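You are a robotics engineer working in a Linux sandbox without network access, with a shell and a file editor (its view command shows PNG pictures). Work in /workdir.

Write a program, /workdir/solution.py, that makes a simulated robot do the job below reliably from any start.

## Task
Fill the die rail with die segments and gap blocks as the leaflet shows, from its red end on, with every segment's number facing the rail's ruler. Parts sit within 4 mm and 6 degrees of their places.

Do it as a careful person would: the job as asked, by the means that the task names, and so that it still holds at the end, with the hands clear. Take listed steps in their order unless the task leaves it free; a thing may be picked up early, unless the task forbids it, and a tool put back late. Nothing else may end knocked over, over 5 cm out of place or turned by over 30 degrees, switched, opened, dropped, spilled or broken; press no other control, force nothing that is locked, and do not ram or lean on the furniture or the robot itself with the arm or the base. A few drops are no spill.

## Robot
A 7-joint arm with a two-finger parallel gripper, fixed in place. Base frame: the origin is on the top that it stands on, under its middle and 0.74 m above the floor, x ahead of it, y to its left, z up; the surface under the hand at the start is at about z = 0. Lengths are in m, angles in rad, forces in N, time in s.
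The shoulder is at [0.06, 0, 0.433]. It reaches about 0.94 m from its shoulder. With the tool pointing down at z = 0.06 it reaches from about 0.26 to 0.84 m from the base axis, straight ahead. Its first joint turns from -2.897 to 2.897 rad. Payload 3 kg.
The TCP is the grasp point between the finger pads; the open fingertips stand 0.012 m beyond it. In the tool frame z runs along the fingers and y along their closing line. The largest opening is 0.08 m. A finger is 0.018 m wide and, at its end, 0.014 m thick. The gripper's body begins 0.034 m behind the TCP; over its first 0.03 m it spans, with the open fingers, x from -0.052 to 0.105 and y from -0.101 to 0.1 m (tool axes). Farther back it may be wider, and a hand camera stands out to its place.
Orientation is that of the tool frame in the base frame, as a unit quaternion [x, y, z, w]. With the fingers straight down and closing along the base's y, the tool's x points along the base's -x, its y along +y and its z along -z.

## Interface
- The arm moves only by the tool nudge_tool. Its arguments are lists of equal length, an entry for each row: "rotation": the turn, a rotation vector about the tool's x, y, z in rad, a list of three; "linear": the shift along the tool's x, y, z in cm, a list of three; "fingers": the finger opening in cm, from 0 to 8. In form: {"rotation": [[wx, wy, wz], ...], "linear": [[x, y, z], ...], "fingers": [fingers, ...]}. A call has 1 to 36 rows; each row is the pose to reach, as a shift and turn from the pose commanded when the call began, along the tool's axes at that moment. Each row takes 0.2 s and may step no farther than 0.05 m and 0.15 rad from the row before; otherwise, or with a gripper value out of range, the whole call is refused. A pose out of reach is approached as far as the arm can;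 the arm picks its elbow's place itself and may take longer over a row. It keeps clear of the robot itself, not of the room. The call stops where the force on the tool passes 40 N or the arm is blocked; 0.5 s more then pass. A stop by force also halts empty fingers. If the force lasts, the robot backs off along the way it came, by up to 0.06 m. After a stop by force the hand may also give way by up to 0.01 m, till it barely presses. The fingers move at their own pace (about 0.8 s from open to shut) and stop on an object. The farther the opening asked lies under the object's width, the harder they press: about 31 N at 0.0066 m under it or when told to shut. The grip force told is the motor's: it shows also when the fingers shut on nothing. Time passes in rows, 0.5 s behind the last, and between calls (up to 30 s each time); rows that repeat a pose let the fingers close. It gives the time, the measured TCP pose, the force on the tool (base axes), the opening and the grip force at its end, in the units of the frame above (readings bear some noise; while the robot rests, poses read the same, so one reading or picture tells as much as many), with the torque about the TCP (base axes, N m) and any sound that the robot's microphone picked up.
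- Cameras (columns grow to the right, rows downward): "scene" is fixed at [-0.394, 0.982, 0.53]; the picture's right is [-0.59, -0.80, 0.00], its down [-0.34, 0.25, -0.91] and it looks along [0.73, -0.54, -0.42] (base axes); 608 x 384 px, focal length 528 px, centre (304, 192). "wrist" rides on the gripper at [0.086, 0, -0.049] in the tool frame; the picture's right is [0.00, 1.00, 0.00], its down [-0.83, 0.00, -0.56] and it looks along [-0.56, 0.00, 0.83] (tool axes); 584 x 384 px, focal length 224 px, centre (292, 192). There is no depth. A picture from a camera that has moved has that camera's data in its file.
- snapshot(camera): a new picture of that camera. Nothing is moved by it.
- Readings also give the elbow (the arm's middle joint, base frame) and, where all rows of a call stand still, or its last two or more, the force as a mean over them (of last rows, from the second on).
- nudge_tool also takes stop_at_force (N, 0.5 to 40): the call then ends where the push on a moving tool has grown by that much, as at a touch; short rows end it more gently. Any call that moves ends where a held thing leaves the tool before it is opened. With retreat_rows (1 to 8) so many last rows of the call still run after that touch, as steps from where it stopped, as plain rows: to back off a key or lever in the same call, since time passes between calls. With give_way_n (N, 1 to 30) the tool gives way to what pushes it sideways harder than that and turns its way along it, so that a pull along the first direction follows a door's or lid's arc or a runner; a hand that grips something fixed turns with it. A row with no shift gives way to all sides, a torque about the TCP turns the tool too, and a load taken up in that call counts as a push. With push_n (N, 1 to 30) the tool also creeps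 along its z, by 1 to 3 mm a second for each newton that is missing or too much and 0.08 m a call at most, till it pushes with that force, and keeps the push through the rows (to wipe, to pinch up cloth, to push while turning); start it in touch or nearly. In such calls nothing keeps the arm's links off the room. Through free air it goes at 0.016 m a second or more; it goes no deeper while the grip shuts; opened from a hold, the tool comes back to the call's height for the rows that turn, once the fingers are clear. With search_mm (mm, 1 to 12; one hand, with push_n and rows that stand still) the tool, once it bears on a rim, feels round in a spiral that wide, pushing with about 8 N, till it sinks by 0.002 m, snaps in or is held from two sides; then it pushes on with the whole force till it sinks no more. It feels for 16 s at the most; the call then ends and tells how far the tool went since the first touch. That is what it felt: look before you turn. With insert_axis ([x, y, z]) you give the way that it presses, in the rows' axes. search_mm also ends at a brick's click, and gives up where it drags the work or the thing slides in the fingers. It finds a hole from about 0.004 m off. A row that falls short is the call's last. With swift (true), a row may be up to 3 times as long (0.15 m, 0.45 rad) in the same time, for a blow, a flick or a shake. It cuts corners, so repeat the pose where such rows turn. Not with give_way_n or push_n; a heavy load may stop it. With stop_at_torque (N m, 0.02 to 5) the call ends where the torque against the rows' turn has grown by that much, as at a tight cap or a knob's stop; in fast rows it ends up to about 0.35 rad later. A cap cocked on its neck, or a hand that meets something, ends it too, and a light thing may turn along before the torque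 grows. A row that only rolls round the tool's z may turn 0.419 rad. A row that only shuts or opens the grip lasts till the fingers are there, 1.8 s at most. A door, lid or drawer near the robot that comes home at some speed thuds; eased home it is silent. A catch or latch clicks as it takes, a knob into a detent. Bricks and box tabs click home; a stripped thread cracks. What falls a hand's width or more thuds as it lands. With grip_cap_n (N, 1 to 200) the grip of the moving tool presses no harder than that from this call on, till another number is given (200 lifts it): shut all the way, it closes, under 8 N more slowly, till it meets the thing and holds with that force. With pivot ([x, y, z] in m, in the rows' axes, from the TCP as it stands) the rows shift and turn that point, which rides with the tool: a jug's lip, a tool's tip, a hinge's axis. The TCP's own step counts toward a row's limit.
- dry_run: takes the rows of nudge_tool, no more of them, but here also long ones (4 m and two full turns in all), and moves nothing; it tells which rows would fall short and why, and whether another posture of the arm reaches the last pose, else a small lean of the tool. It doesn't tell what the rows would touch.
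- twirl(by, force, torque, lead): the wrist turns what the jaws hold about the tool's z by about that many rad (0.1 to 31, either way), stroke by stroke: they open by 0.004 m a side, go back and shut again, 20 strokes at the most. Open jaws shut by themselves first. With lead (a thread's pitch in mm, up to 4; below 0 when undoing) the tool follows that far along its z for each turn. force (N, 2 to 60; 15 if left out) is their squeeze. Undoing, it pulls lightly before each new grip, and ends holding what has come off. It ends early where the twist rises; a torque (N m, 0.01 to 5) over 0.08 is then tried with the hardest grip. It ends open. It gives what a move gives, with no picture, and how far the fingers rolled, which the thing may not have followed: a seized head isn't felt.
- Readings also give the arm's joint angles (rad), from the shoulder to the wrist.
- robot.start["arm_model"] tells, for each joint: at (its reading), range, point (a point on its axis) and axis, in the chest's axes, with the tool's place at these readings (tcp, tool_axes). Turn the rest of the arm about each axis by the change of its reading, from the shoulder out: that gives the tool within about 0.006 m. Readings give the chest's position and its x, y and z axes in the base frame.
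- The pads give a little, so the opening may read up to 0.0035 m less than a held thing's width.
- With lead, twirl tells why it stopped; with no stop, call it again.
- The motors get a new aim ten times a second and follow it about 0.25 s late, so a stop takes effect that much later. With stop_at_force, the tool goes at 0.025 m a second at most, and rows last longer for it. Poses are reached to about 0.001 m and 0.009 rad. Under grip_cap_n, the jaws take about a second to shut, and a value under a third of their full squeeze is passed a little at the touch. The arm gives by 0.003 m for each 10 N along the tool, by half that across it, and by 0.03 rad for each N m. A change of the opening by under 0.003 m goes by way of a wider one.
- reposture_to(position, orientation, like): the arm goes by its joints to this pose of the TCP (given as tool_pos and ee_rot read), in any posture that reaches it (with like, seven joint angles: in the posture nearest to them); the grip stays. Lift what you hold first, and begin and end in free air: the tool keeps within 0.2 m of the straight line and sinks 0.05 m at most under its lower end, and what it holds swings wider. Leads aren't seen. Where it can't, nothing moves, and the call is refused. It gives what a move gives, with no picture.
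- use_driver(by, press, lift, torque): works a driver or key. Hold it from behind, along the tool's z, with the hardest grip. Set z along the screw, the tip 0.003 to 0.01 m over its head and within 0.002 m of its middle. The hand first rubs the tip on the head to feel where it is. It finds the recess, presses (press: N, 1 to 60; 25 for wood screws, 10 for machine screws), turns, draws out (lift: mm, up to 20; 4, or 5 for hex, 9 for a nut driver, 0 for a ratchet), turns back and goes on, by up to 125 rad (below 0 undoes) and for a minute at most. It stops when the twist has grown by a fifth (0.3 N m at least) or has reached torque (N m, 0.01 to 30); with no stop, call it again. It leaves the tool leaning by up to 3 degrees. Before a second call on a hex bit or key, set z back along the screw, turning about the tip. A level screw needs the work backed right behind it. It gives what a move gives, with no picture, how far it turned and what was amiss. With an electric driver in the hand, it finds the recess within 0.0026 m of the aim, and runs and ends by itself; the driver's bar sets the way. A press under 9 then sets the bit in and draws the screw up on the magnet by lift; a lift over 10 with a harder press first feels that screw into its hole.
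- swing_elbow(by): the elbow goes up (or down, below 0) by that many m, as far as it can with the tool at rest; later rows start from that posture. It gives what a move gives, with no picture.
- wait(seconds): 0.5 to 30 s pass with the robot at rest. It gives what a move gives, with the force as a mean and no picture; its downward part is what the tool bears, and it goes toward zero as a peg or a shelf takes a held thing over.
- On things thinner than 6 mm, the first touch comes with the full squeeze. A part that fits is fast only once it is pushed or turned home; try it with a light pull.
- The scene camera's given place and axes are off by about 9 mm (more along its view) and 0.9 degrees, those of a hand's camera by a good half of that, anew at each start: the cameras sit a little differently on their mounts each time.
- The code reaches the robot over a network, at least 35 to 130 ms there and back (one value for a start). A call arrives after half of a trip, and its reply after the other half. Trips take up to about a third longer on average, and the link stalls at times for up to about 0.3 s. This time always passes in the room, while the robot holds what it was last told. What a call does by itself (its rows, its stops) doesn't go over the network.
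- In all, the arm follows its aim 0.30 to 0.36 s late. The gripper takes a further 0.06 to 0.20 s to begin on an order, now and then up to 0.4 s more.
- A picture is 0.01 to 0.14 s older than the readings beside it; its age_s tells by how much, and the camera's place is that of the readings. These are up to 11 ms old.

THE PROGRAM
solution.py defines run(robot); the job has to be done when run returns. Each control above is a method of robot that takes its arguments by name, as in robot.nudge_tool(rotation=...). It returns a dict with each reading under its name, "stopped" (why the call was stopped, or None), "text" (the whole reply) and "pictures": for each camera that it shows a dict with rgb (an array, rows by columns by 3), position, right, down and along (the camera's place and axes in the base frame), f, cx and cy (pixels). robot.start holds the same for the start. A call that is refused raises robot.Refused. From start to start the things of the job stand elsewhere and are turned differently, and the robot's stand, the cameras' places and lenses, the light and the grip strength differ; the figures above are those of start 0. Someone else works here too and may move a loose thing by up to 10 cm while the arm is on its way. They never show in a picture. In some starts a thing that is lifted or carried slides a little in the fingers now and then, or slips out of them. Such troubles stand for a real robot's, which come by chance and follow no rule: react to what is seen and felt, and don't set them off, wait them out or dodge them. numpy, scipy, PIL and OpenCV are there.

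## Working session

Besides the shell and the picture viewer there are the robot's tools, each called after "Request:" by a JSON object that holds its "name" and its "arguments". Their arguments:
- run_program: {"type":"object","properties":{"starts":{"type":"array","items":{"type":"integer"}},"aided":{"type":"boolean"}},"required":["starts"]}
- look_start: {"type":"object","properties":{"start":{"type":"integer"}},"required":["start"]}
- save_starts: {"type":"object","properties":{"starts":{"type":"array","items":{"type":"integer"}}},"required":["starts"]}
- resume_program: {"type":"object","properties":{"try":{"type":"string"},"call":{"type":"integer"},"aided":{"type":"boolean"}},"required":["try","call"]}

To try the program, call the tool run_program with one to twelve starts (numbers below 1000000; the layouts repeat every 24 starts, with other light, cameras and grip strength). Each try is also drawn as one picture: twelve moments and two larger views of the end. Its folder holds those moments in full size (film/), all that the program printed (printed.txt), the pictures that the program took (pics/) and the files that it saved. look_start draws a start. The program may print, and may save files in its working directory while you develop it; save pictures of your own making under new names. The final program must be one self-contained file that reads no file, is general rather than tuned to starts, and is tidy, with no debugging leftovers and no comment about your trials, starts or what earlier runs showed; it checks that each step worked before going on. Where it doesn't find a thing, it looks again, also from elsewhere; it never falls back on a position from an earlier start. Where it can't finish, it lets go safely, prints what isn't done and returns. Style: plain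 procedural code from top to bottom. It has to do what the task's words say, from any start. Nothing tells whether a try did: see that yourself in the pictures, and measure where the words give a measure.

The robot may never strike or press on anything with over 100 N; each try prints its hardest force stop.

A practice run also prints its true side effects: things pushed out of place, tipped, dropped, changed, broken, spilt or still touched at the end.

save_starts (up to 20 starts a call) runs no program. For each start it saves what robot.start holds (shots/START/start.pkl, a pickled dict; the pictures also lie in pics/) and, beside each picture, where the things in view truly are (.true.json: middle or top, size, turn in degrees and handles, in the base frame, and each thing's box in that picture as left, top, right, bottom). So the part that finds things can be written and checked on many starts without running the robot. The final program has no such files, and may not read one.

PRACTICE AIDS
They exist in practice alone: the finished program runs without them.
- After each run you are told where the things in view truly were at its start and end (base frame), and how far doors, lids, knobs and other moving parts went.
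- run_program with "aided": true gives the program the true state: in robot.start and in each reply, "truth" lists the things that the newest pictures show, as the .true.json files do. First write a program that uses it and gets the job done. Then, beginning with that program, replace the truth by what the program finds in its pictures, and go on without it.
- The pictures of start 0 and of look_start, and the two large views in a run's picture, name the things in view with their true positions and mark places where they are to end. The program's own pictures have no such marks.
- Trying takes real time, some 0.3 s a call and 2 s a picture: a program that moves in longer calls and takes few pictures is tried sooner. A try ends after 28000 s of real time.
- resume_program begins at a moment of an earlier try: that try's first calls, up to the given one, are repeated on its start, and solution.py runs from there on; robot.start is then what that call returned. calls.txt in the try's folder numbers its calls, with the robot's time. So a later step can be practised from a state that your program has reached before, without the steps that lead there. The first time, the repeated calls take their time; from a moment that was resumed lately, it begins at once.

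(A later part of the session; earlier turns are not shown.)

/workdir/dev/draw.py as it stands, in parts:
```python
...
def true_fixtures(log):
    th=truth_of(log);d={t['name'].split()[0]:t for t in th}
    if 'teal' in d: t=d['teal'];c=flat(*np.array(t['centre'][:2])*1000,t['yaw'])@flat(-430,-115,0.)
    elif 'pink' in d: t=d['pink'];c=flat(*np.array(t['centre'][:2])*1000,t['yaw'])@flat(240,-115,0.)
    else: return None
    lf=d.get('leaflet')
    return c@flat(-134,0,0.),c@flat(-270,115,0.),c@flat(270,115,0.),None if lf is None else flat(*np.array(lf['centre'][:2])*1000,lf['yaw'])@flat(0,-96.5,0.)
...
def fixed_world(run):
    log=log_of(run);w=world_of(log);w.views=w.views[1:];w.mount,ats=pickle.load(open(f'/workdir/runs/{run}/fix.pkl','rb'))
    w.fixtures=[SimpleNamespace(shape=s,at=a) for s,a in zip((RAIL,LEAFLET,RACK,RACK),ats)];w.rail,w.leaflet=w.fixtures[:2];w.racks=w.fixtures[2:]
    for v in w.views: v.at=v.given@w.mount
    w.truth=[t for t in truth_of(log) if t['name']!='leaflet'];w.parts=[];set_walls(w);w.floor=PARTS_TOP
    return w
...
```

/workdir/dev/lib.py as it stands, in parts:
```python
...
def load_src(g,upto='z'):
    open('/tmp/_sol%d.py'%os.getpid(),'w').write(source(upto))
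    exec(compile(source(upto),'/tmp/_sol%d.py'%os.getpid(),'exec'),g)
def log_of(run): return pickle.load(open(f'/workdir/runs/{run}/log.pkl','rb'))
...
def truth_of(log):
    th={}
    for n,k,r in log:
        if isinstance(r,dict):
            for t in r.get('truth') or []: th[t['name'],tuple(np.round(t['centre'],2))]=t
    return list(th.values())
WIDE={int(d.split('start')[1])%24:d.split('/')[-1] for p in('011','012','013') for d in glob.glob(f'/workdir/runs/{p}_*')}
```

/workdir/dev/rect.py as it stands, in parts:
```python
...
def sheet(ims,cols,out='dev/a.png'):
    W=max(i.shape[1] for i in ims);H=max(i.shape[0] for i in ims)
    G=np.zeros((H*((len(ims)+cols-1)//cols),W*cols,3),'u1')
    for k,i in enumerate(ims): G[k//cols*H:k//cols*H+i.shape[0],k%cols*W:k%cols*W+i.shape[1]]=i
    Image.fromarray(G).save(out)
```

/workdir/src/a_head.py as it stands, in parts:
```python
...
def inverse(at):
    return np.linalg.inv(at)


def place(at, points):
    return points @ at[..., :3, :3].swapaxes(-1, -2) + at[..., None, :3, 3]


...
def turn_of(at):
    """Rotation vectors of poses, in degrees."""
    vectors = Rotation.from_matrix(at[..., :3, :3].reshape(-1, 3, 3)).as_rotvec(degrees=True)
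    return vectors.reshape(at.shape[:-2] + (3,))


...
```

```bash
cd /workdir; cat src/c_arm.py src/d_move.py
```

```text
# ---------------------------------------------------------------- the arm

SHOULDER = np.array([60.0, 0, 433])
STAND = boxes((-200, 148, -140, 215, 68, 100), (-110, 110, -110, 110, 0, 68),
              (-100, 135, -80, 80, 100, 240), (-10, 130, -75, 75, 240, 500),
              (-205, -125, 125, 205, 100, 1500))
HAND = joined([boxes((-23, 23, -103, 103, -116, -33), (-54, -20, -24, 24, -90, -43),
                     (20, 92, -9, 9, -105, -68), (-48, 48, -48, 48, -295, -116),
                     (0, 80, -98, -20, -165, -116)),
               moved(pose((98, 0, -67), -34 * Y), boxes((-17, 17, -17, 17, -17, 17)))])
PAD_WIDTH, PAD_TOP, PAD_TIP = 9.0, -11.0, 12.0
WIDEST = 80.0


def layer(height):
    """All that lies on the table up to a height, as one box."""
    return boxes((-2000, 2000, -2000, 2000, -200, height))


def finger_boxes(opening):
    """The boxes of both fingers in the tool frame, for one opening or a stack of them."""
    spans = [(-PAD_WIDTH, PAD_WIDTH, 0, 15.5, PAD_TOP, PAD_TIP),
             (-10, 10, 9, 22, -19, PAD_TOP), (-11, 11, 13, 29, -34, -19)]
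    middles, halves = boxes(*spans)
    middles = middles[:, :3, 3] + np.asarray(opening)[..., None, None] / 2 * Y
    return pose(np.concatenate([middles, middles * (1, -1, 1)], -2)), np.tile(halves, (2, 1))


def arm_from(start):
    """The arm's joints and the boxes round its links, from the model that the robot gives."""
    model = start["arm_model"]
    chest = np.array(start["chest position"]) * 1000
    points, axes = np.array(model["point"]) * 1000 + chest, unit(np.array(model["axis"]))
    tool = frame(np.array(model["tcp"]) * 1000 + chest, *np.array(model["tool_axes"])[1:])
    forearm = frame(points[5], axes[5], axes[4])
    wrist = frame(points[5], axes[5], axes[6])
    reach = place(inverse(wrist), points[6:])[0, 0]
    links = joined([moved(frame(points[3], axes[3], axes[2]), boxes((-95, 95, -110, 110, -150, 75))),
                    moved(forearm, boxes((-70, 70, -70, 70, -400, -150),
                                         (-62, 62, -15, 135, -230, 62))),
                    moved(wrist, boxes((min(reach, 0) - 58, max(reach, 0) + 58, -62, 58, -90, 58)))])
    low, high = np.array(model["range"]).T
    return SimpleNamespace(zero=np.array(model["at"]), points=points, axes=axes, tool=tool,
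                           low=low, high=high, links=links, carriers=[2, 4, 4, 5])


def link_frames(arm, joints):
    """How each link has moved from its place in the model, for a stack of postures."""
    angle = (joints - arm.zero)[..., None, None]
    cross = np.cross(np.eye(3), arm.axes[:, None])
    steps = np.zeros(joints.shape + (4, 4))
    steps[..., :3, :3] = np.eye(3) + np.sin(angle) * cross + (1 - np.cos(angle)) * cross @ cross
    steps[..., :3, 3] = arm.points - (steps[..., :3, :3] @ arm.points[..., None])[..., 0]
    steps[..., 3, 3] = 1
    for joint in range(1, 7):
        steps[..., joint, :, :] = steps[..., joint - 1, :, :] @ steps[..., joint, :, :]
    return steps


def tool_at(arm, joints):
    return link_frames(arm, joints)[..., 6, :, :] @ arm.tool


def solve_joints(arm, targets, joints, rounds=30, tidy=0.25):
    """Postures that reach the targets, found from the given ones, and which of them do."""
    low, high = arm.low + 0.04, arm.high - 0.04
    low[3] = 0.55
    joints = np.clip(joints, low, high)
    for count in range(rounds + 1):
        frames = link_frames(arm, joints)
        tool = frames[:, 6] @ arm.tool
        miss = np.concatenate([(targets[:, :3, 3] - tool[:, :3, 3]) / 300,
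                               np.radians(turn_of(targets @ inverse(tool)))], 1)
        if count == rounds:
            return joints, length(miss) < 0.003
        axes = (frames[..., :3, :3] @ arm.axes[..., None])[..., 0]
        points = (frames[..., :3, :3] @ arm.points[..., None])[..., 0] + frames[..., :3, 3]
        slope = np.concatenate([np.cross(axes, tool[:, None, :3, 3] - points) / 300, axes], 2)
        wish = np.maximum(low + 0.3 - joints, 0) - np.maximum(joints - high + 0.3, 0)
        wish[:, 3] *= joints[:, 3] > 1.5
        wish[:, [2, 4]] -= joints[:, [2, 4]] * (0.25, 0.1)
        wish *= 4 * tidy * (count < rounds - 6)
        free = np.ones_like(joints)
        for _ in range(2):
            used = slope * free[..., None]
            rest = miss - np.einsum("nji,nj->ni", used, wish)
            force = np.linalg.solve(used.swapaxes(1, 2) @ used + 3e-4 * np.eye(6), rest[..., None])
            step = (used @ force)[..., 0] + wish * free
            free = free * ~(((joints >= high) & (step > 0)) | ((joints <= low) & (step < 0)))
        step *= np.minimum(1, 0.5 / (np.abs(step).max(1, keepdims=True) + 1e-9))
        joints = np.clip(joints + step, low, high)


def strain(arm, joints):
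    """How awkward postures are: the elbow swung out, or a joint near its end."""
    room = np.minimum(joints - arm.low, arm.high - joints)
    return (np.abs(joints[:, 2]) * 0.6 + np.abs(joints[:, 4]) * 0.2
            + 6 * np.maximum(0.25 - room, 0).sum(1) + 2 * np.maximum(0.9 - joints[:, 3], 0))


def postures(arm, targets):
    """The easiest elbow-up posture for each target and its strain; infinite if there is none."""
    best, cost = np.tile(arm.zero, (len(targets), 1)), np.full(len(targets), np.inf)
    wrist = place(targets, -207 * Z[None])[:, 0] - SHOULDER
    side = np.radians(heading(wrist))
    stretch = np.clip((length(wrist[:, :2]) - 300) / 500, 0, 1)
    roll = side - np.radians(heading(targets[:, :3, 1]) - 90)
    roll = (roll - arm.low[6] + 0.28) % (2 * np.pi) + arm.low[6] - 0.28
    for swing in (0, 0.9, -0.9):
        todo = np.nonzero((cost > 0.8) & (length(wrist) < 810))[0]
        if not len(todo):
            break
        seeds = np.array([0, 0.3, swing, 2.7, 0, 0.3, 0]) + np.outer(stretch[todo], (0, 1, 0, -1.7, 0, 0.8, 0))
        seeds[:, 0], seeds[:, 6] = side[todo] - swing, roll[todo]
        joints, found = solve_joints(arm, targets[todo], seeds)
        found &= (np.abs(joints[:, 2]) < 1.7) & (np.abs(joints[:, 1]) < 1.6)
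        effort = np.where(found, strain(arm, joints), np.inf)
        better = effort < cost[todo]
        best[todo[better]], cost[todo[better]] = joints[better], effort[better]
    return best, cost


def hand_room(tools, opening, obstacles, load=None):
    """The room round the hand, its fingers and the boxes that it holds, at each tool pose."""
    fingers, halves = finger_boxes(opening)
    room = np.minimum(clearance(tools[:, None] @ fingers, halves, obstacles),
                      clearance(tools[:, None] @ HAND[0], HAND[1], obstacles))
    if load is not None:
        room = np.minimum(room, clearance(tools[:, None] @ load[0], load[1], obstacles))
    return room


def arm_room(arm, joints, obstacles):
    frames = link_frames(arm, joints)[:, arm.carriers]
    return clearance(frames @ arm.links[0], arm.links[1], obstacles)


# ---------------------------------------------------------------- moving

def note(world, reply):
    """Take over the readings of a reply; true if its call ran to the end."""
    world.tool = pose(np.array(reply["tool_pos"]) * 1000,
                      Rotation.from_quat(reply["ee_rot"]).as_rotvec(degrees=True))
    world.joints = np.array(reply["joint angles"])
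    world.gap = reply["finger_gap"] * 1000
    world.force = np.array(reply.get("mean force", reply["contact_force"]))
    return not reply["stopped"]


def raised(at, height):
    return pose(np.multiply.outer(height, Z)) @ at


def glide(world, target, step=20.0, **options):
    """Move the tool straight to a pose nearby; true if nothing stopped it."""
    way = inverse(world.tool) @ target
    shift, turn = way[:3, 3], np.radians(turn_of(way))
    rows = min(int(max(length(shift) / step, length(turn) / 0.1)) + 1, 35)
    shares = np.minimum(np.arange(1, rows + 2) / rows, 1)[:, None]
    return note(world, world.robot.nudge_tool(
        rotation=(shares * turn).tolist(), linear=(shares * shift / 10).tolist(),
        fingers=[world.opening / 10] * len(shares), **options))


def set_fingers(world, opening):
    world.opening = float(opening)
    note(world, world.robot.nudge_tool(rotation=[[0, 0, 0]] * 3, linear=[[0, 0, 0]] * 3,
                                       fingers=[world.opening / 10] * 3))


def load_of(world):
    """The boxes of the part in the hand, in the tool frame."""
    return None if world.held is None else moved(world.hold, world.held.shape.solid)


def room_at(world, joints, obstacles):
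    """The room round the whole arm and its load, in each of the postures."""
    opening = world.opening if world.held is None else world.gap
    return np.minimum(hand_room(tool_at(world.arm, joints), opening, obstacles, load_of(world)),
                      arm_room(world.arm, joints, obstacles))


def way_between(first, last, step):
    return np.linspace(first, last, int(np.abs(last - first).max() / step) + 2)


def stopovers(world, joints):
    """Postures above the given one and drawn in from it, to go round obstacles by."""
    tool = tool_at(world.arm, joints)
    outward = unit((tool[:3, 3] - SHOULDER) * (1, 1, 0))
    spots = SHOULDER * (1, 1, 0) + np.outer((380, 460, 440), outward) + np.outer((200, 170, 380), Z)
    targets = np.concatenate([raised(tool, np.array([40, 90, 170, 260])),
                              frame(spots, tool[:3, 1], -Z)])
    found, good = solve_joints(world.arm, targets, np.tile(joints, (len(targets), 1)))
    return found[good]


def route(world, goal):
    """The shortest clear way to a posture, as a list of postures; None if there is none."""
    obstacles = joined([world.walls, layer(world.floor)])
    nodes = np.concatenate([[world.joints, goal], stopovers(world, world.joints), stopovers(world, goal)])
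    needed = np.minimum(room_at(world, nodes, obstacles) - 1.5, 10)
    needed[2:] = 10
    costs = np.abs(nodes[:, None] - nodes) @ (1, 1.5, 0.6, 1.2, 0.3, 0.4, 0.2) + 0.1
    checked = set()
    while True:
        before = dijkstra(costs, indices=1, return_predecessors=True)[1]
        if before[0] < 0:
            return None
        way = [0]
        while way[-1] != 1:
            way.append(before[way[-1]])
        legs = [leg for leg in zip(way, way[1:]) if leg not in checked]
        if not legs:
            return nodes[way[1:]]
        for a, b in legs:
            checked.add((a, b))
            if room_at(world, way_between(nodes[a], nodes[b], 0.02), obstacles).min() < min(needed[[a, b]]):
                costs[a, b] = costs[b, a] = np.inf


def travel(world, goal):
    """Go to a posture by a clear way, in short hops; true if it was reached."""
    way = route(world, goal)
    if way is None:
        return False
    for stop in way:
        hops = int((np.abs(stop - world.joints) / (0.8, 0.5, 0.8, 0.6, 1.2, 0.9, 3)).max()) + 1
        for joints in np.linspace(world.joints, stop, hops + 1)[1:]:
            target = tool_at(world.arm, joints)
            try:
                reply = world.robot.reposture_to(
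                    position=(target[:3, 3] / 1000).tolist(), like=joints.tolist(),
                    orientation=Rotation.from_matrix(target[:3, :3]).as_quat().tolist())
            except world.robot.Refused:
                return False
            if not note(world, reply) or length(world.tool[:3, 3] - target[:3, 3]) > 8:
                return False
    return True
```

```bash
cd /workdir; cat src/e_see.py src/f_fixtures.py
```

```text
# ---------------------------------------------------------------- pictures

MAT = np.array([4.4, 0.245, -0.03], np.float32)
HAND_ROWS = 30


def tones_of(rgb):
    """Colours as brightness, greenness and warmth, all logarithmic."""
    mixing = np.array([[0.3, -0.5, 0.5], [0.5, 1, 0], [0.2, -0.5, -0.5]], np.float32)
    return np.log(np.asarray(rgb, np.float32) + 4) @ mixing


def view_from(world, picture):
    """A picture of the hand camera, with its tones taken against the mat's."""
    given = frame(np.array(picture["position"]) * 1000, np.array(picture["down"]), np.array(picture["along"]))
    rgb = cv2.GaussianBlur(np.array(picture["rgb"], np.float32), (0, 0), 0.6)
    tones = tones_of(rgb)
    mat = (np.abs(tones[..., 1] - MAT[1]) < 0.07) & (np.abs(tones[..., 2]) < 0.17)
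    if mat.mean() > 0.04:
        world.mat = np.median(tones[mat], 0)
    return SimpleNamespace(given=given, at=given @ world.mount, rgb=rgb, tones=tones - world.mat,
                           focal=picture["f"], centre=np.array([picture["cx"], picture["cy"]]) - 0.5,
                           size=np.array(rgb.shape[1::-1]) - (0, HAND_ROWS),
                           fingers=moved(world.tool, finger_boxes(world.gap), 2))


def project(view, points):
    """The pixels and depths of points."""
    local = (points - view.at[:3, 3]) @ view.at[:3, :3]
    depth = np.maximum(local[..., 2], 1)
    return local[..., :2] * (view.focal / depth[..., None]) + view.centre, depth


def in_frame(view, pixels, border=3):
    return ((pixels > border) & (pixels < view.size - 1 - border)).all(-1)


def sample(image, pixels):
    """The image's values at a table of pixels."""
    return cv2.remap(image, pixels.astype(np.float32), None, cv2.INTER_LINEAR, borderMode=cv2.BORDER_REPLICATE)


def unhidden(eye, points, obstacles, slack=2.0):
    """Which points can be seen from the eye."""
    rays, free = points - eye, np.ones(points.shape[:-1], bool)
    limit = 1 - slack / length(rays)
    for at, half in zip(*obstacles):
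        free &= ray_hits(eye, rays, at, half) > limit
    return free


def solids(things, grow=0.0):
    return joined([moved(thing.at, thing.shape.solid, grow) for thing in things])


def visible_rim(view, thing, obstacles):
    """The thing's edge points that the view shows."""
    rim = thing.shape.rim
    points = place(thing.at, rim[:, 0])
    toward = unit(place(inverse(thing.at), view.at[None, :3, 3]) - rim[:, 0])
    shown = ((rim[:, 2:] * toward[:, None]).sum(-1).max(1) > 0.12) & in_frame(view, project(view, points)[0], 10)
    if shown.any():
        shown[shown] = unhidden(view.at[:3, 3], points[shown], joined([obstacles, view.fingers]))
    return rim[shown]


def edge_misses(view, at, rim, reach):
    """How many pixels off the picture's edges lie from the rim, how clear they are, and how
    many pixels each rim point goes that way for a millimetre along each axis."""
    points = place(at, rim[:, 0])
    pixels, depth = project(view, points)
    across = unit(project(view, points + rim[:, 1] @ at[:3, :3].T)[0] - pixels)[:, ::-1] * (1, -1)
    steps = np.arange(-reach - 1, reach + 1.1, 0.5)
    colours = sample(view.rgb, pixels[:, None] + steps[:, None] * across[:, None])
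    change = length(colours[:, 2:] - colours[:, :-2])
    before, middle, after = change[:, :-2], change[:, 1:-1], change[:, 2:]
    peaks = np.sqrt(middle) * (middle >= before) * (middle > after) * np.exp(-(steps[2:-2] / reach) ** 2)
    best = np.arange(len(rim)), peaks.argmax(1)
    between = (after - before)[best] / (4 * middle - 2 * before - 2 * after + 1e-3)[best]
    clear = np.clip((middle[best] - 4) / 16, 0, 1) * (peaks[best] > 0)
    inward = -((pixels - view.centre) * across).sum(1)
    slope = np.column_stack([across * view.focal, inward]) / depth[:, None] @ view.at[:3, :3].T
    return steps[2:-2][best[1]] + 0.5 * np.clip(between, -1, 1), clear, points, slope


def edge_support(thing, views, obstacles):
    """The share of the thing's visible rim that has an edge on it in the pictures."""
    hits = [np.zeros(1)]
    for view in views:
        rim = visible_rim(view, thing, obstacles)
        if len(rim):
            miss, clear = edge_misses(view, thing.at, rim, 2.5)[:2]
            hits.append((np.abs(miss) < 1.2) & (clear > 0.1))
    return np.concatenate(hits).mean()


def motion_slopes(about, points, slope):
    """The pixels gone for a shift (mm) and a turn (degrees) along the axes of a pose."""
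    local = slope @ about[:3, :3]
    return np.hstack([local, np.radians(np.cross(place(inverse(about), points), local))])


def fit_edges(world, things, views, obstacles, reaches, play=(5, 5, 0, 0, 0, 3), axes=None, calibrate=False):
    """Shift the things, and the camera on its mount if asked, till their edges meet the pictures'."""
    scale = np.concatenate([np.tile(play, len(things)), np.repeat((2.0, 0.3), 3) * calibrate])
    pairs = [(view, index, visible_rim(view, thing, obstacles))
             for view in views for index, thing in enumerate(things)]
    for reach in reaches:
        pivots = [pose(thing.at[:3, 3]) @ (np.eye(4) if axes is None else pose(turn=turn_of(axes))) for thing in things]
        normal, pull = np.eye(len(scale)), np.zeros(len(scale))
        for view, index, rim in pairs:
            if len(rim):
                miss, clear, points, slope = edge_misses(view, things[index].at, rim, reach)
                rows = np.zeros((len(rim), len(scale)))
                rows[:, 6 * index:6 * index + 6] = motion_slopes(pivots[index], points, slope)
                rows[:, -6:] = -motion_slopes(view.at, points, slope)
                rows *= scale
                weight = clear / (1 + (2.5 * miss / reach) ** 2)
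                normal += (rows.T * weight) @ rows
                pull += (rows.T * weight) @ miss
        steps = pose(*(np.linalg.solve(normal, pull) * scale * 1.3).reshape(-1, 2, 3).swapaxes(0, 1))
        for thing, pivot, step in zip(things, pivots, steps):
            thing.at = pivot @ step @ inverse(pivot) @ thing.at
        world.mount = world.mount @ steps[-1]
        for view in world.views:
            view.at = view.given @ world.mount


def take_picture(world):
    view = view_from(world, world.robot.snapshot(camera="wrist")["pictures"]["wrist"])
    world.views.append(view)
    return view


def scenery(world):
    """The boxes of all that is fixed."""
    return joined([STAND] + [solids([thing]) for thing in world.fixtures])


def shows(world, view, points, within):
    """Which of the points a picture shows from above and from near enough."""
    pixels, depth = project(view, points)
    good = (depth < within) & in_frame(view, pixels, 25) & (unit(view.at[:3, 3] - points)[:, 2] > 0.5)
    if good.any():
        good[good] = unhidden(view.at[:3, 3], points[good], joined([scenery(world), view.fingers]), 40)
    return good


def views_of(world, point, within, since=0):
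    return [view for view in world.views[since:] if shows(world, view, point[None], within)[0]]


def look_at(world, point, distance, earlier=(), facing=Z, slant=28.0):
    """Take a picture of a point from a side that the earlier pictures lack; true if it was taken."""
    yaw, tilt, roll = combinations(np.arange(0, 360, 30.0), (-18.0, 0, 15, 30), (-20.0, 0, 20))
    tools = flat(0, 0, yaw) @ pose(turn=np.outer(180 + tilt, Y)) @ pose(turn=np.outer(roll, X))
    back = -tools[:, :3, :3] @ unit(world.camera[:3, 2] - 0.12 * world.camera[:3, 1])
    eyes = point + distance * back
    tools[:, :3, 3] = eyes - tools[:, :3, :3] @ world.camera[:3, 3]
    known = np.array([unit(view.at[:3, 3] - point) for view in earlier] + [-Z])
    fresh = np.degrees(np.arccos(np.clip(back @ known.T, -1, 1))).min(1)
    merit = (np.minimum(fresh, 45) / 25 - np.abs(np.degrees(np.arccos(back @ facing)) - slant) / 30
             - length(turn_of(inverse(world.tool) @ tools)) / 400 - np.abs(roll) / 150)
    obstacles = joined([world.walls, layer(world.floor)])
    usable = hand_room(tools, world.opening, obstacles, load_of(world)) > 11
    usable &= unhidden(eyes, np.broadcast_to(point, eyes.shape), scenery(world), 25)
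    order = [index for index in np.argsort(-merit) if usable[index]]
    for first in range(0, len(order), 20):
        batch = order[first:first + 20]
        joints, effort = postures(world.arm, tools[batch])
        for best in np.argsort(effort - merit[batch])[:4]:
            if effort[best] < 1.2 and room_at(world, joints[best:best + 1], obstacles)[0] > 11 \
                    and travel(world, joints[best]):
                take_picture(world)
                return True
    return False


def cover(world, points, distance, count, since=0):
    """See to it that so many pictures, from a given one on, show each point from about that near."""
    tries = np.zeros(len(points), int)
    while True:
        reach = distance * 1.3 ** np.maximum(tries - count, 0)
        seen = sum((shows(world, view, points, 1.25 * reach) for view in world.views[since:]), 0 * tries)
        wanting = np.nonzero((seen < count) & (tries < count + 3))[0]
        if not len(wanting):
            return
        first = wanting[0]
        group = wanting[length(points[wanting] - points[first]) < (0.8 * distance if tries[first] < count else 1)]
        tries[first] += 1
        look_at(world, points[group].mean(0), reach[first], views_of(world, points[first], 1.25 * reach[first], since))


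# ---------------------------------------------------------------- rail, racks and leaflet

CELL = 5.0
LEAFLET_TOP, PARTS_TOP = 275.0, 66.0
GREEN, WHITE, DARK, RED = range(4)
# How each fixture looks from above: a height, and patches (look, x0, x1, y0, y1) at that height.
RAIL_LOOK = 36, [(DARK, 10, 280, -15, 15), (RED, -17, -3, -15, 15), (GREEN, -20, 290, -75, -45),
                 (GREEN, -20, 290, 45, 75)]
RACK_LOOK = 21, [(WHITE, -200, -150, -25, 25), (WHITE, -150, 150, -25, 25), (WHITE, 150, 200, -25, 25),
                 (GREEN, -200, 200, 40, 60), (GREEN, -200, 200, -60, -40),
                 (GREEN, 205, 245, -40, 40), (GREEN, -245, -205, -40, 40)]
LEAFLET_LOOK = 10, [(WHITE, -205, -150, 5, 30), (WHITE, -150, 150, 5, 25), (WHITE, 150, 205, 5, 30),
                    (GREEN, -210, -70, -30, -5), (GREEN, -70, 70, -30, -5), (GREEN, 70, 210, -30, -5),
                    (GREEN, 220, 260, -5, 20), (GREEN, -260, -220, -5, 20), (WHITE, -130, 130, 70, 110)]


def table_map(views, middle, span, height):
    """How green, white, dark and red the table looks from above."""
    steps = np.arange(-span, span + 1, CELL)
    points = middle * (1, 1, 0) + np.stack(np.meshgrid(steps, steps, [height]), -1)[:, :, 0]
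    total, weights = np.zeros(points.shape[:2] + (4,)), np.zeros(points.shape[:2])
    for view in views:
        pixels, depth = project(view, points)
        bright, green, warm = np.moveaxis(sample(view.tones, pixels), -1, 0)
        mat = (np.hypot(green, warm) < 0.1) & (bright < 0.6)
        red = (warm > 0.22) & (green < -0.45)
        looks = np.stack([mat, ~mat & (bright > 0.25), ~mat & ~red & (bright < 0.3), red], -1)
        seen = in_frame(view, pixels)
        seen[seen] = unhidden(view.at[:3, 3], points[seen], view.fingers)
        weight = seen * (300 / length(points - view.at[:3, 3])) ** 4
        total += looks * weight[..., None]
        weights += weight
    return ((total + 0.3e-4) / (weights[..., None] + 1e-4)).astype(np.float32)


def find_fixtures(views, middle, shape, pattern, count=1):
    """The fixtures of one shape that the pictures show round a point; count of them at most."""
    height, patches = pattern
    looks = table_map(views, middle, 680, height)
    size, found = len(looks), []
    for yaw in range(0, 360, 3):
        turn = cv2.getRotationMatrix2D((size // 2, size // 2), yaw, 1)
        turned = cv2.split(cv2.warpAffine(looks, turn, (size, size)))
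        score = np.zeros((size, size), np.float32)
        for look, x0, x1, y0, y1 in patches:
            mean = cv2.blur(turned[look], (int((x1 - x0) / CELL) | 1, int((y1 - y0) / CELL) | 1))
            shift = np.array([[1, 0, -(x0 + x1) / 2 / CELL], [0, 1, -(y0 + y1) / 2 / CELL]])
            score += np.log(cv2.warpAffine(mean, shift, (size, size)) + 0.03)
        for _ in range(count):
            _, best, _, cell = cv2.minMaxLoc(score)
            cv2.circle(score, cell, int(120 / CELL), -99, -1)
            at = flat(middle[0], middle[1], float(yaw)) @ flat(*(np.array(cell) - size // 2) * CELL, 0.0)
            found.append((np.exp(best / len(patches)), at))
    poses = []
    for score, at in sorted(found, key=lambda entry: -entry[0]):
        if score > 0.78 and all(length(at[:3, 3] - other[:3, 3]) > 300 for other in poses):
            poses.append(at)
            print('found', round(score, 2))  # DEV
    return [SimpleNamespace(shape=shape, at=at) for at in poses[:count]]


def find_rail(world):
    """Look over the table from high up, beginning where the room's camera looks, till the rail is found."""
    scene = world.robot.start["pictures"]["scene"]
    eye, along = np.array(scene["position"]) * 1000, np.array(scene["along"])
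    middle = eye + along * (100 - eye[2]) / along[2]
    glide(world, raised(world.tool, max(370 - world.tool[2, 3], 0)), 30)
    for offsets, radius in (((15, -25), 440), ((-65, 0, 50), 380), ((40, 0, -40, -90), 560)):
        for outward in bearing(heading(middle - SHOULDER) + np.array(offsets)):
            spot = SHOULDER * (1, 1, 0) + radius * outward + 360 * Z
            joints, effort = postures(world.arm, frame(spot, np.cross(Z, outward), -Z - 0.3 * outward)[None])
            if np.isfinite(effort[0]) and travel(world, joints[0]):
                take_picture(world)
        for rail in find_fixtures(world.views, middle, RAIL, RAIL_LOOK):
            return rail
    raise RuntimeError("the rail can't be found")


def bench(world, lengthwise, crosswise, height=20.0):
    """A grid of points laid out from the middle of the rail."""
    grid = combinations(RAIL_ROOM / 2 + np.asarray(lengthwise), crosswise, height)
    return place(world.rail.at, np.column_stack(grid))


def set_walls(world):
    """Keep the arm off its stand, the leaflet and all that lies behind the leaflet."""
    back = place(inverse(world.rail.at) @ world.leaflet.at, 193 * Y[None])[0, 1]
    world.walls = joined([STAND, solids([world.leaflet], 5),
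                          moved(world.rail.at, boxes((-2000, 2000, back, back + 200, 0, 2000)))])


def fit_fixtures(world, reaches):
    fit_edges(world, world.fixtures, world.views, solids(world.fixtures, -0.6), reaches, calibrate=True)
    set_walls(world)


def survey(world):
    """Find and measure the rail, the leaflet and the racks, and calibrate the camera on them."""
    world.rail = find_rail(world)
    for count, crosswise in ((2, [130]), (3, [200]), (5, [50, 280])):
        cover(world, bench(world, np.linspace(-420, 420, 5), crosswise), 400, count)
        middle = bench(world, 0, 150)[0]
        leaflets = find_fixtures(world.views, middle, LEAFLET, LEAFLET_LOOK)
        world.racks = find_fixtures(world.views, middle, RACK, RACK_LOOK, 2)
        if leaflets and len(world.racks) == 2:
            world.leaflet, world.fixtures = leaflets[0], [world.rail] + leaflets + world.racks
            fit_fixtures(world, (12, 12, 10, 10, 8, 8, 6, 6, 4, 4, 3, 3, 2))
            if min(edge_support(thing, world.views, solids(world.fixtures, -0.6)) for thing in world.fixtures) > 0.62:
                break
    else:
        raise RuntimeError("the leaflet or a rack can't be found")
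    world.floor = PARTS_TOP
    cover(world, bench(world, (-130, 0, 130), 0, RAIL_TOP), 170, 2)
    fit_fixtures(world, (4, 3, 3, 2, 2, 1.5, 1.5, 1.5))
```

```bash
cd /workdir; cat dev/lib.py dev/draw.py dev/rect.py dev/shim.py dev/collect.py dev/t_find.py; ls runs
```

```text
import pickle,glob,json,sys,time,os
import numpy as np
np.set_printoptions(precision=2,suppress=True,linewidth=170)
def source(upto='z'):
    return ''.join(open(f).read() for f in sorted(glob.glob('/workdir/src/*.py')) if os.path.basename(f)[0]<=upto)
def load_src(g,upto='z'):
    open('/tmp/_sol%d.py'%os.getpid(),'w').write(source(upto))
    exec(compile(source(upto),'/tmp/_sol%d.py'%os.getpid(),'exec'),g)
def log_of(run): return pickle.load(open(f'/workdir/runs/{run}/log.pkl','rb'))
def pics_of(log): return [r['pictures'][k['camera']] for n,k,r in log if n=='snapshot']
def truth_of(log):
    th={}
    for n,k,r in log:
        if isinstance(r,dict):
            for t in r.get('truth') or []: th[t['name'],tuple(np.round(t['centre'],2))]=t
    return list(th.values())
WIDE={int(d.split('start')[1])%24:d.split('/')[-1] for p in('011','012','013') for d in glob.glob(f'/workdir/runs/{p}_*')}
def overlay(view,things,s=3,box=None,obst=None,gam=0.75):
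    im=cv2.resize((255*(np.clip(getattr(view,'raw',view.rgb),0,255)/255)**gam).astype('u1'),None,fx=s,fy=s,interpolation=cv2.INTER_CUBIC)
    ob=solids(things,-0.6) if obst is None else obst
    for t in things:
        rim=visible_rim(view,t,ob)
        for u in project(view,place(t.at,rim[:,0]))[0]:
            cv2.circle(im,tuple(int(round(v)) for v in (u+.5)*s-.5),1,(255,0,255),-1)
    if box is not None:
        x0,y0,x1,y1=[max(int(v*s),0) for v in box]; im=im[y0:y1,x0:x1]
    return np.ascontiguousarray(im)
def world007():
    w=SimpleNamespace(mount=np.eye(4),views=[])
    for e in pickle.load(open('/workdir/runs/007_start0/log.pkl','rb')):
        if e['cam']!='wrist': continue
        s=e['state'];w.tool=pose(np.array(s['tool_pos'])*1000,Rotation.from_quat(s['ee_rot']).as_rotvec(degrees=True));w.gap=s['finger_gap']*1000
        v=view_from(w,e['pic']);v.raw=e['pic']['rgb'];w.views.append(v)
    return w
def world_of(log,upto=None):
    st=log[0][2];w=SimpleNamespace(mount=np.eye(4),views=[],mat=MAT,arm=arm_from(st),held=None,opening=80.)
    for n,k,r in log[:upto]:
        if not isinstance(r,dict): continue
        if 'tool_pos' in r: note(w,r)
        if 'wrist' in (r.get('pictures') or {}):
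            v=view_from(w,r['pictures']['wrist']);v.raw=r['pictures']['wrist']['rgb'];w.views.append(v)
    c=st['pictures']['scene'];w.look=1000*(c['position']+c['along']*(0.1-c['position'][2])/c['along'][2])
    return w
def true_fixtures(log):
    th=truth_of(log);d={t['name'].split()[0]:t for t in th}
    if 'teal' in d: t=d['teal'];c=flat(*np.array(t['centre'][:2])*1000,t['yaw'])@flat(-430,-115,0.)
    elif 'pink' in d: t=d['pink'];c=flat(*np.array(t['centre'][:2])*1000,t['yaw'])@flat(240,-115,0.)
    else: return None
    lf=d.get('leaflet')
    return c@flat(-134,0,0.),c@flat(-270,115,0.),c@flat(270,115,0.),None if lf is None else flat(*np.array(lf['centre'][:2])*1000,lf['yaw'])@flat(0,-96.5,0.)
def err(a,b):
    d=inverse(b)@a;return np.r_[d[:2,3],(turn_of(d)[2]+90)%180-90]
def fixed_world(run):
    log=log_of(run);w=world_of(log);w.views=w.views[1:];w.mount,ats=pickle.load(open(f'/workdir/runs/{run}/fix.pkl','rb'))
    w.fixtures=[SimpleNamespace(shape=s,at=a) for s,a in zip((RAIL,LEAFLET,RACK,RACK),ats)];w.rail,w.leaflet=w.fixtures[:2];w.racks=w.fixtures[2:]
    for v in w.views: v.at=v.given@w.mount
    w.truth=[t for t in truth_of(log) if t['name']!='leaflet'];w.parts=[];set_walls(w);w.floor=PARTS_TOP
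    return w
def true_part(t,side=1):
    kind=t['name'].split()[0];sh=part_shape(kind)
    return SimpleNamespace(kind=kind,shape=sh,at=flat(*np.array(t['centre'][:2])*1000,t['yaw'],t['centre'][2]*1000)@pose(turn=side*t['tilt']*X)@pose(-sh.top/2*Z))
import pickle,numpy as np,cv2,sys,glob
from scipy.spatial.transform import Rotation as Rot
from PIL import Image
def load(run='007_start0',cal='dev/cal0.npy'):
    L=[e for e in pickle.load(open(f'runs/{run}/log.pkl','rb')) if e['cam']=='wrist']
    names=[int(f.split('/')[-1][:3]) for f in sorted(glob.glob(f'runs/{run}/pics/*_wrist.png'))][1:]
    x=np.load(cal) if isinstance(cal,str) else cal;V={}
    for n,e in zip(names,L):
        c=e['pic'];R=Rot.from_matrix(np.c_[c['right'],c['down'],c['along']]).as_matrix()
        V[n]=dict(rgb=c['rgb'],R=R@Rot.from_rotvec(x[3:]).as_matrix(),p=c['position']+R@x[:3])
    return V
def proj(v,P):
    q=(P-v['p'])@v['R'];return q[...,:2]/q[...,2:]*224+[291.5,191.5]
def rect(v,o,u,w,ur,wr,s=6,step=10,gam=1.0,label=''):
    a,b=np.meshgrid(np.arange(ur[0],ur[1],1/s),np.arange(wr[1],wr[0],-1/s))
    P=(np.array(o)+a[...,None]*np.array(u)+b[...,None]*np.array(w))/1000
    q=proj(v,P).astype('f4');im=cv2.remap(v['rgb'],q[...,0],q[...,1],cv2.INTER_CUBIC)
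    im=(255*(im/255.)**gam).astype('u1');g=im.copy()
    for k in range(int(np.ceil(ur[0]/step))*step,int(ur[1]),step):
        x=int(round((k-ur[0])*s));cv2.line(g,(x,0),(x,9999),(255,0,0),1);cv2.putText(im,str(k),(x+1,10),0,0.35,(255,255,0));cv2.putText(g,str(k),(x+1,10),0,0.35,(255,255,0))
    for k in range(int(np.ceil(wr[0]/step))*step,int(wr[1]),step):
        y=int(round((wr[1]-k)*s));cv2.line(g,(0,y),(9999,y),(255,0,0),1);cv2.putText(im,str(k),(0,y-1),0,0.35,(255,255,0));cv2.putText(g,str(k),(0,y-1),0,0.35,(255,255,0))
    im=cv2.addWeighted(im,.7,g,.3,0);cv2.putText(im,label,(30,25),0,0.5,(255,0,255));return im
def sheet(ims,cols,out='dev/a.png'):
    W=max(i.shape[1] for i in ims);H=max(i.shape[0] for i in ims)
    G=np.zeros((H*((len(ims)+cols-1)//cols),W*cols,3),'u1')
    for k,i in enumerate(ims): G[k//cols*H:k//cols*H+i.shape[0],k%cols*W:k%cols*W+i.shape[1]]=i
    Image.fromarray(G).save(out)


# ---- development shim (not part of the final program)
import pickle as _pk, time as _time, traceback as _tb
class _Rec:
    def __init__(s, robot):
        s._r = robot; s.start = robot.start; s.Refused = robot.Refused; s.log = [('start', {}, robot.start)]
    def __getattr__(s, name):
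        f = getattr(s._r, name)
        def call(**k):
            try: r = f(**k)
            except s.Refused as e:
                s.log.append((name, k, e.args)); raise
            s.log.append((name, k, r)); return r
        return call
_run = run
def run(robot):
    rec = _Rec(robot); t = _time.time(); c = _time.process_time()
    import sys as _sys; _out = _sys.stdout; _sys.stdout = open('out.txt', 'w')
    try: _run(rec)
    finally:
        _sys.stdout.close(); _sys.stdout = _out; print(''.join(open('out.txt').readlines()[-2:]).strip()[-300:])
        _pk.dump(rec.log, open('log.pkl', 'wb'))
        print('real %.0f s, cpu %.0f s' % (_time.time() - t, _time.process_time() - c))

def run(robot):
    w=SimpleNamespace(robot=robot,arm=arm_from(robot.start),held=None,opening=80.,mount=np.eye(4),views=[],mat=MAT,walls=STAND,floor=LEAFLET_TOP,fixtures=[])
    note(w,robot.start)
    w.camera=inverse(w.tool)@view_from(w,robot.start['pictures']['wrist']).given
    survey(w);n=len(w.views)
    print('survey',n,w.mount[:3,3],turn_of(w.mount),[(t.at[:2,3],turn_of(t.at)[2]) for t in w.fixtures])
    th={}
    for nm,k,r in robot.log:
        if isinstance(r,dict):
            for t in r.get('truth') or []: th[t['name'],tuple(np.round(t['centre'],2))]=t
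    P=np.array([t['centre'] for t in th.values() if t['name']!='leaflet'])*1000
    cover(w,P[np.argsort(place(inverse(w.rail.at),P)[:,0])],190,2)
    m=len(w.views)
    for x in (-90,90):
        p=place(w.leaflet.at@BOARD,np.array([[x,140,0.]]))[0]
        print('leaf',look_at(w,p,250,[],(w.leaflet.at@BOARD)[:3,2],0.))
    print('');print(n,m,len(w.racks))
from lib import *
load_src(globals());exec(open('dev/draw.py').read())
import io,contextlib
for d in sorted(glob.glob('runs/'+sys.argv[1])):
    log=log_of(d[5:]);w=world_of(log);w.views=w.views[1:];allv=w.views;w.views=allv[:9];tr=true_fixtures(log[:30]) or true_fixtures(log);t=time.time();o=io.StringIO()
    with contextlib.redirect_stdout(o):
        w.rail=find_fixtures(w.views[:3],w.look,RAIL,RAIL_LOOK)[0];print('|');mid=bench(w,0,150)[0]
        racks=find_fixtures(w.views,mid,RACK,RACK_LOOK,2);print('|');lf=find_fixtures(w.views,mid,LEAFLET,LEAFLET_LOOK)
    w.leaflet=lf[0];w.fixtures=[w.rail]+lf+racks
    fit_fixtures(w,(12,12,10,10,8,8,6,6,4,4,3,3,2));sup=np.array([edge_support(x,w.views,solids(w.fixtures,-.6)) for x in w.fixtures])
    bad=SimpleNamespace(shape=LEAFLET,at=lf[0].at@flat(60,10,6.));fit_edges(w,[bad],w.views,solids([bad],-.6),(10,8,6,4,3,2))
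    print(d[5:],o.getvalue().replace('\n',' ').replace('found ',''),'sup',sup,'bad %.2f'%edge_support(bad,w.views,solids([bad],-.6)),end=' ')
    w.views=allv[:14]
    for v in allv: v.at=v.given@w.mount
    fit_fixtures(w,(4,3,3,2,2,1.5,1.5,1.5))
    print('rail',err(w.rail.at,tr[0]),'leaf',err(lf[0].at,tr[3]).round(1),w.mount[:3,3].round(1),turn_of(w.mount).round(1),'%.0fs'%(time.time()-t))
    pickle.dump((w.mount,[x.at for x in w.fixtures]),open(d+'/fix.pkl','wb'))
002_start1
004_start0
005_start10
006_start34
007_start0
008_start0
009_start0
010_start10
011_start24
011_start41
012_start25
012_start26
012_start27
012_start28
012_start29
012_start30
012_start31
012_start32
012_start33
012_start35
012_start58
013_start36
013_start37
013_start38
013_start39
013_start40
013_start42
013_start43
013_start44
013_start45
013_start46
013_start47
014_start48
014_start50
015_start49
015_start51
015_start52
015_start53
015_start54
015_start55
015_start56
015_start57
015_start59
015_start65
015_start69
015_start82
```

View /workdir/start0/pics/000_scene.png

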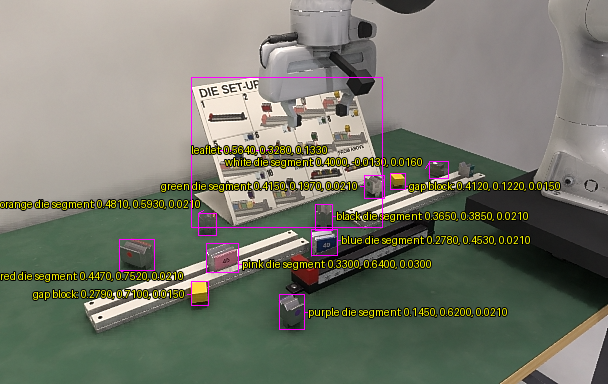

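```bash
cd /workdir; cat > dev/t_show.py <<'E'
from lib import *
load_src(globals());exec(open('dev/draw.py').read())
from rect import sheet
run=sys.argv[1];w=fixed_world(run)
print(len(w.views))
ims=[]
for i in [int(a) for a in sys.argv[2:]]:
    v=w.views[i];im=(255*(v.raw/255.)**.8).astype('u1').copy();cv2.putText(im,str(i),(5,15),0,.5,(255,0,255));ims.append(im)
sheet(ims,3)
for t in w.truth: print(t['name'],(place(inverse(w.rail.at),np.array([t['centre']])*1000)[0]).round(0),round(t['yaw']-turn_of(w.rail.at)[2]),t['tilt'])
E
python dev/t_show.py 015_start65 -11 -10 -9 -8 -7 -6 -5 -4 -3
```

```text
21
red die segment [162.  65.  16.] 266 90
white die segment [535. 202.  21.] -87 0
gap block [-270.  -14.   15.] 168 0
blue die segment [215. 173.  21.] -41 0
orange die segment [-201.  196.   21.] 117 0
green die segment [534.  -8.  21.] 84 0
gap block [382.  49.  16.] 35 90
purple die segment [117.  74.  21.] 183 0
black die segment [278.  58.  21.] -33 0
pink die segment [-106.  115.   30.] 0 0
teal die segment [564. 115.  30.] 0 0
```

View /workdir/dev/a.png

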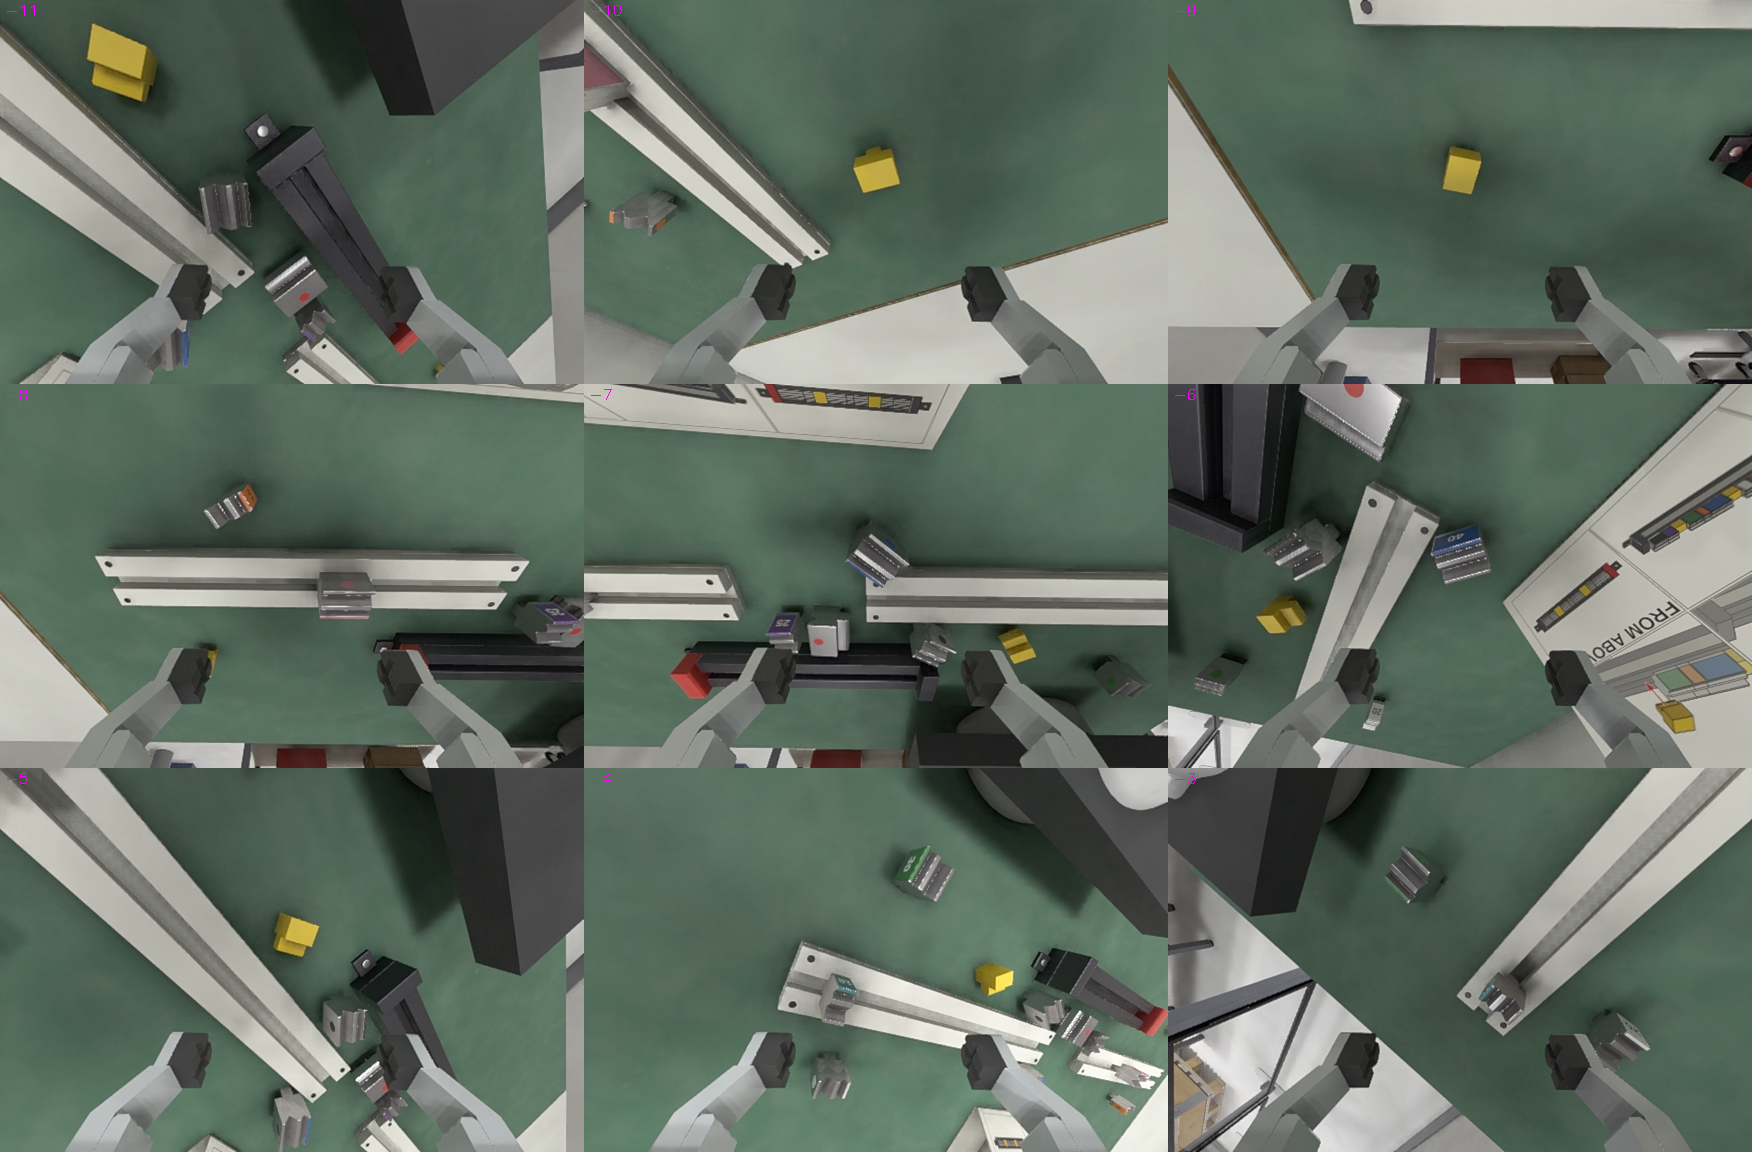

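```bash
cd /workdir; cat dev/t_tone.py; python - <<'E'
import sys;sys.path.insert(0,'dev')
from lib import *
load_src(globals());exec(open('dev/draw.py').read())
P=[]
for k,run in sorted(WIDE.items()):
    log=log_of(run);tr=true_fixtures(log)
    if tr is None: continue
    for t in truth_of(log):
        if t['name']=='leaflet' or t['name'][:4] in('pink','teal'): continue
        P.append(place(inverse(tr[0]),np.array([t['centre']])*1000)[0]-[134,0,0])
P=np.array(P);print(len(P),P.min(0),P.max(0))
E
```

```text
from lib import *
load_src(globals());exec(open('dev/draw.py').read())
from rect import sheet
import collections
D=collections.defaultdict(list);ims=[]
for d in sorted(glob.glob('runs/01[45]_*')):
    w=fixed_world(d[5:]);parts=[true_part(t) for t in w.truth]
    for t,p in zip(w.truth,parts):
        if t['tilt']>5: continue
        sh=p.shape;P=place(p.at,sh.skin);N=sh.facing@p.at[:3,:3].T;x,y,z=sh.skin.T
        for v in views_of(w,P.mean(0),260):
            cos=(unit(v.at[:3,3]-P)*N).sum(1);ok=(cos>.35)&unhidden(v.at[:3,3],P,joined([solids(parts+w.fixtures,-.3),v.fingers]),9)
            T=sample(v.tones,project(v,P)[0][None])[0]
            inner=(abs(x)<sh.half-2.5)
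            if p.kind=='gap': D['gap top'].append(T[ok&inner&(z>29.9)&(abs(y)<13)]);D['gap side'].append(T[ok&(z<27)&(z>15)&(inner|(abs(y)<13))]);continue
            D[p.kind+' label'].append(T[ok&inner&(y<-15.9)&(z>18)&(z<39)&(abs(z-28.5)>6)])
            D[p.kind+' dot'].append(T[ok&(y>15.9)&(np.hypot(x,z-32.5)<3)])
            D[p.kind+' strip'].append(T[ok&inner&(z>41.9)&(abs(y+14.5)<.7)])
            D['steel top'].append(T[ok&inner&(z>34)&(abs(y-2)<11)&(sh.facing[:,0]==0)])
            D['steel end'].append(T[ok&(sh.facing[:,0]!=0)&(z>15)&(z<33)&(abs(y)<13)])
            D['steel back'].append(T[ok&inner&(y>15.9)&(z>14)&(z<25)])
            a=np.random.rand(60)*360;Q=P.mean(0)*(1,1,0)+bearing(a)*np.random.uniform(12,50,60)[:,None]
            o=unhidden(v.at[:3,3],Q,joined([solids(parts+w.fixtures,3),v.fingers]),0)&in_frame(v,project(v,Q)[0]);D['mat near'].append(sample(v.tones,project(v,Q)[0][None])[0][o])
    for nm,th,pts in (('rack top',w.racks[0],combinations(np.arange(-180,180,20.),(-19,19),21)),('rack side',w.racks[0],combinations(np.arange(-180,180,20.),(-30,30),10)),('rack groove',w.racks[0],combinations(np.arange(-180,180,20.),0,9)),('rail top',w.rail,combinations(np.arange(10,260,20.),(-17,17),35)),('rail side',w.rail,combinations(np.arange(10,260,20.),26,17)),('ruler',w.rail,combinations(np.arange(10,260,20.),-26,22))):
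        Q=place(th.at,np.column_stack(pts))
        for v in w.views:
            px,dp=project(v,Q);o=(dp<300)&in_frame(v,px)&unhidden(v.at[:3,3],Q,joined([solids(parts,3),solids(w.fixtures,-.2),v.fingers]),1)&((abs(((v.at[:3,3]-Q)@th.at[:3,1]))>60)|('top' in nm))
            D[nm].append(sample(v.tones,px[None])[0][o])
D={k:np.concatenate(v) for k,v in D.items()};pickle.dump(D,open('dev/tones.pkl','wb'))
for k in sorted(D):
    if len(D[k])>10: print('%-13s %5d'%(k,len(D[k])),*[np.percentile(D[k][:,i],[3,25,50,75,97]) for i in range(3)])
215 [-428.    -99.96   15.  ] [431. 304.  30.]
```

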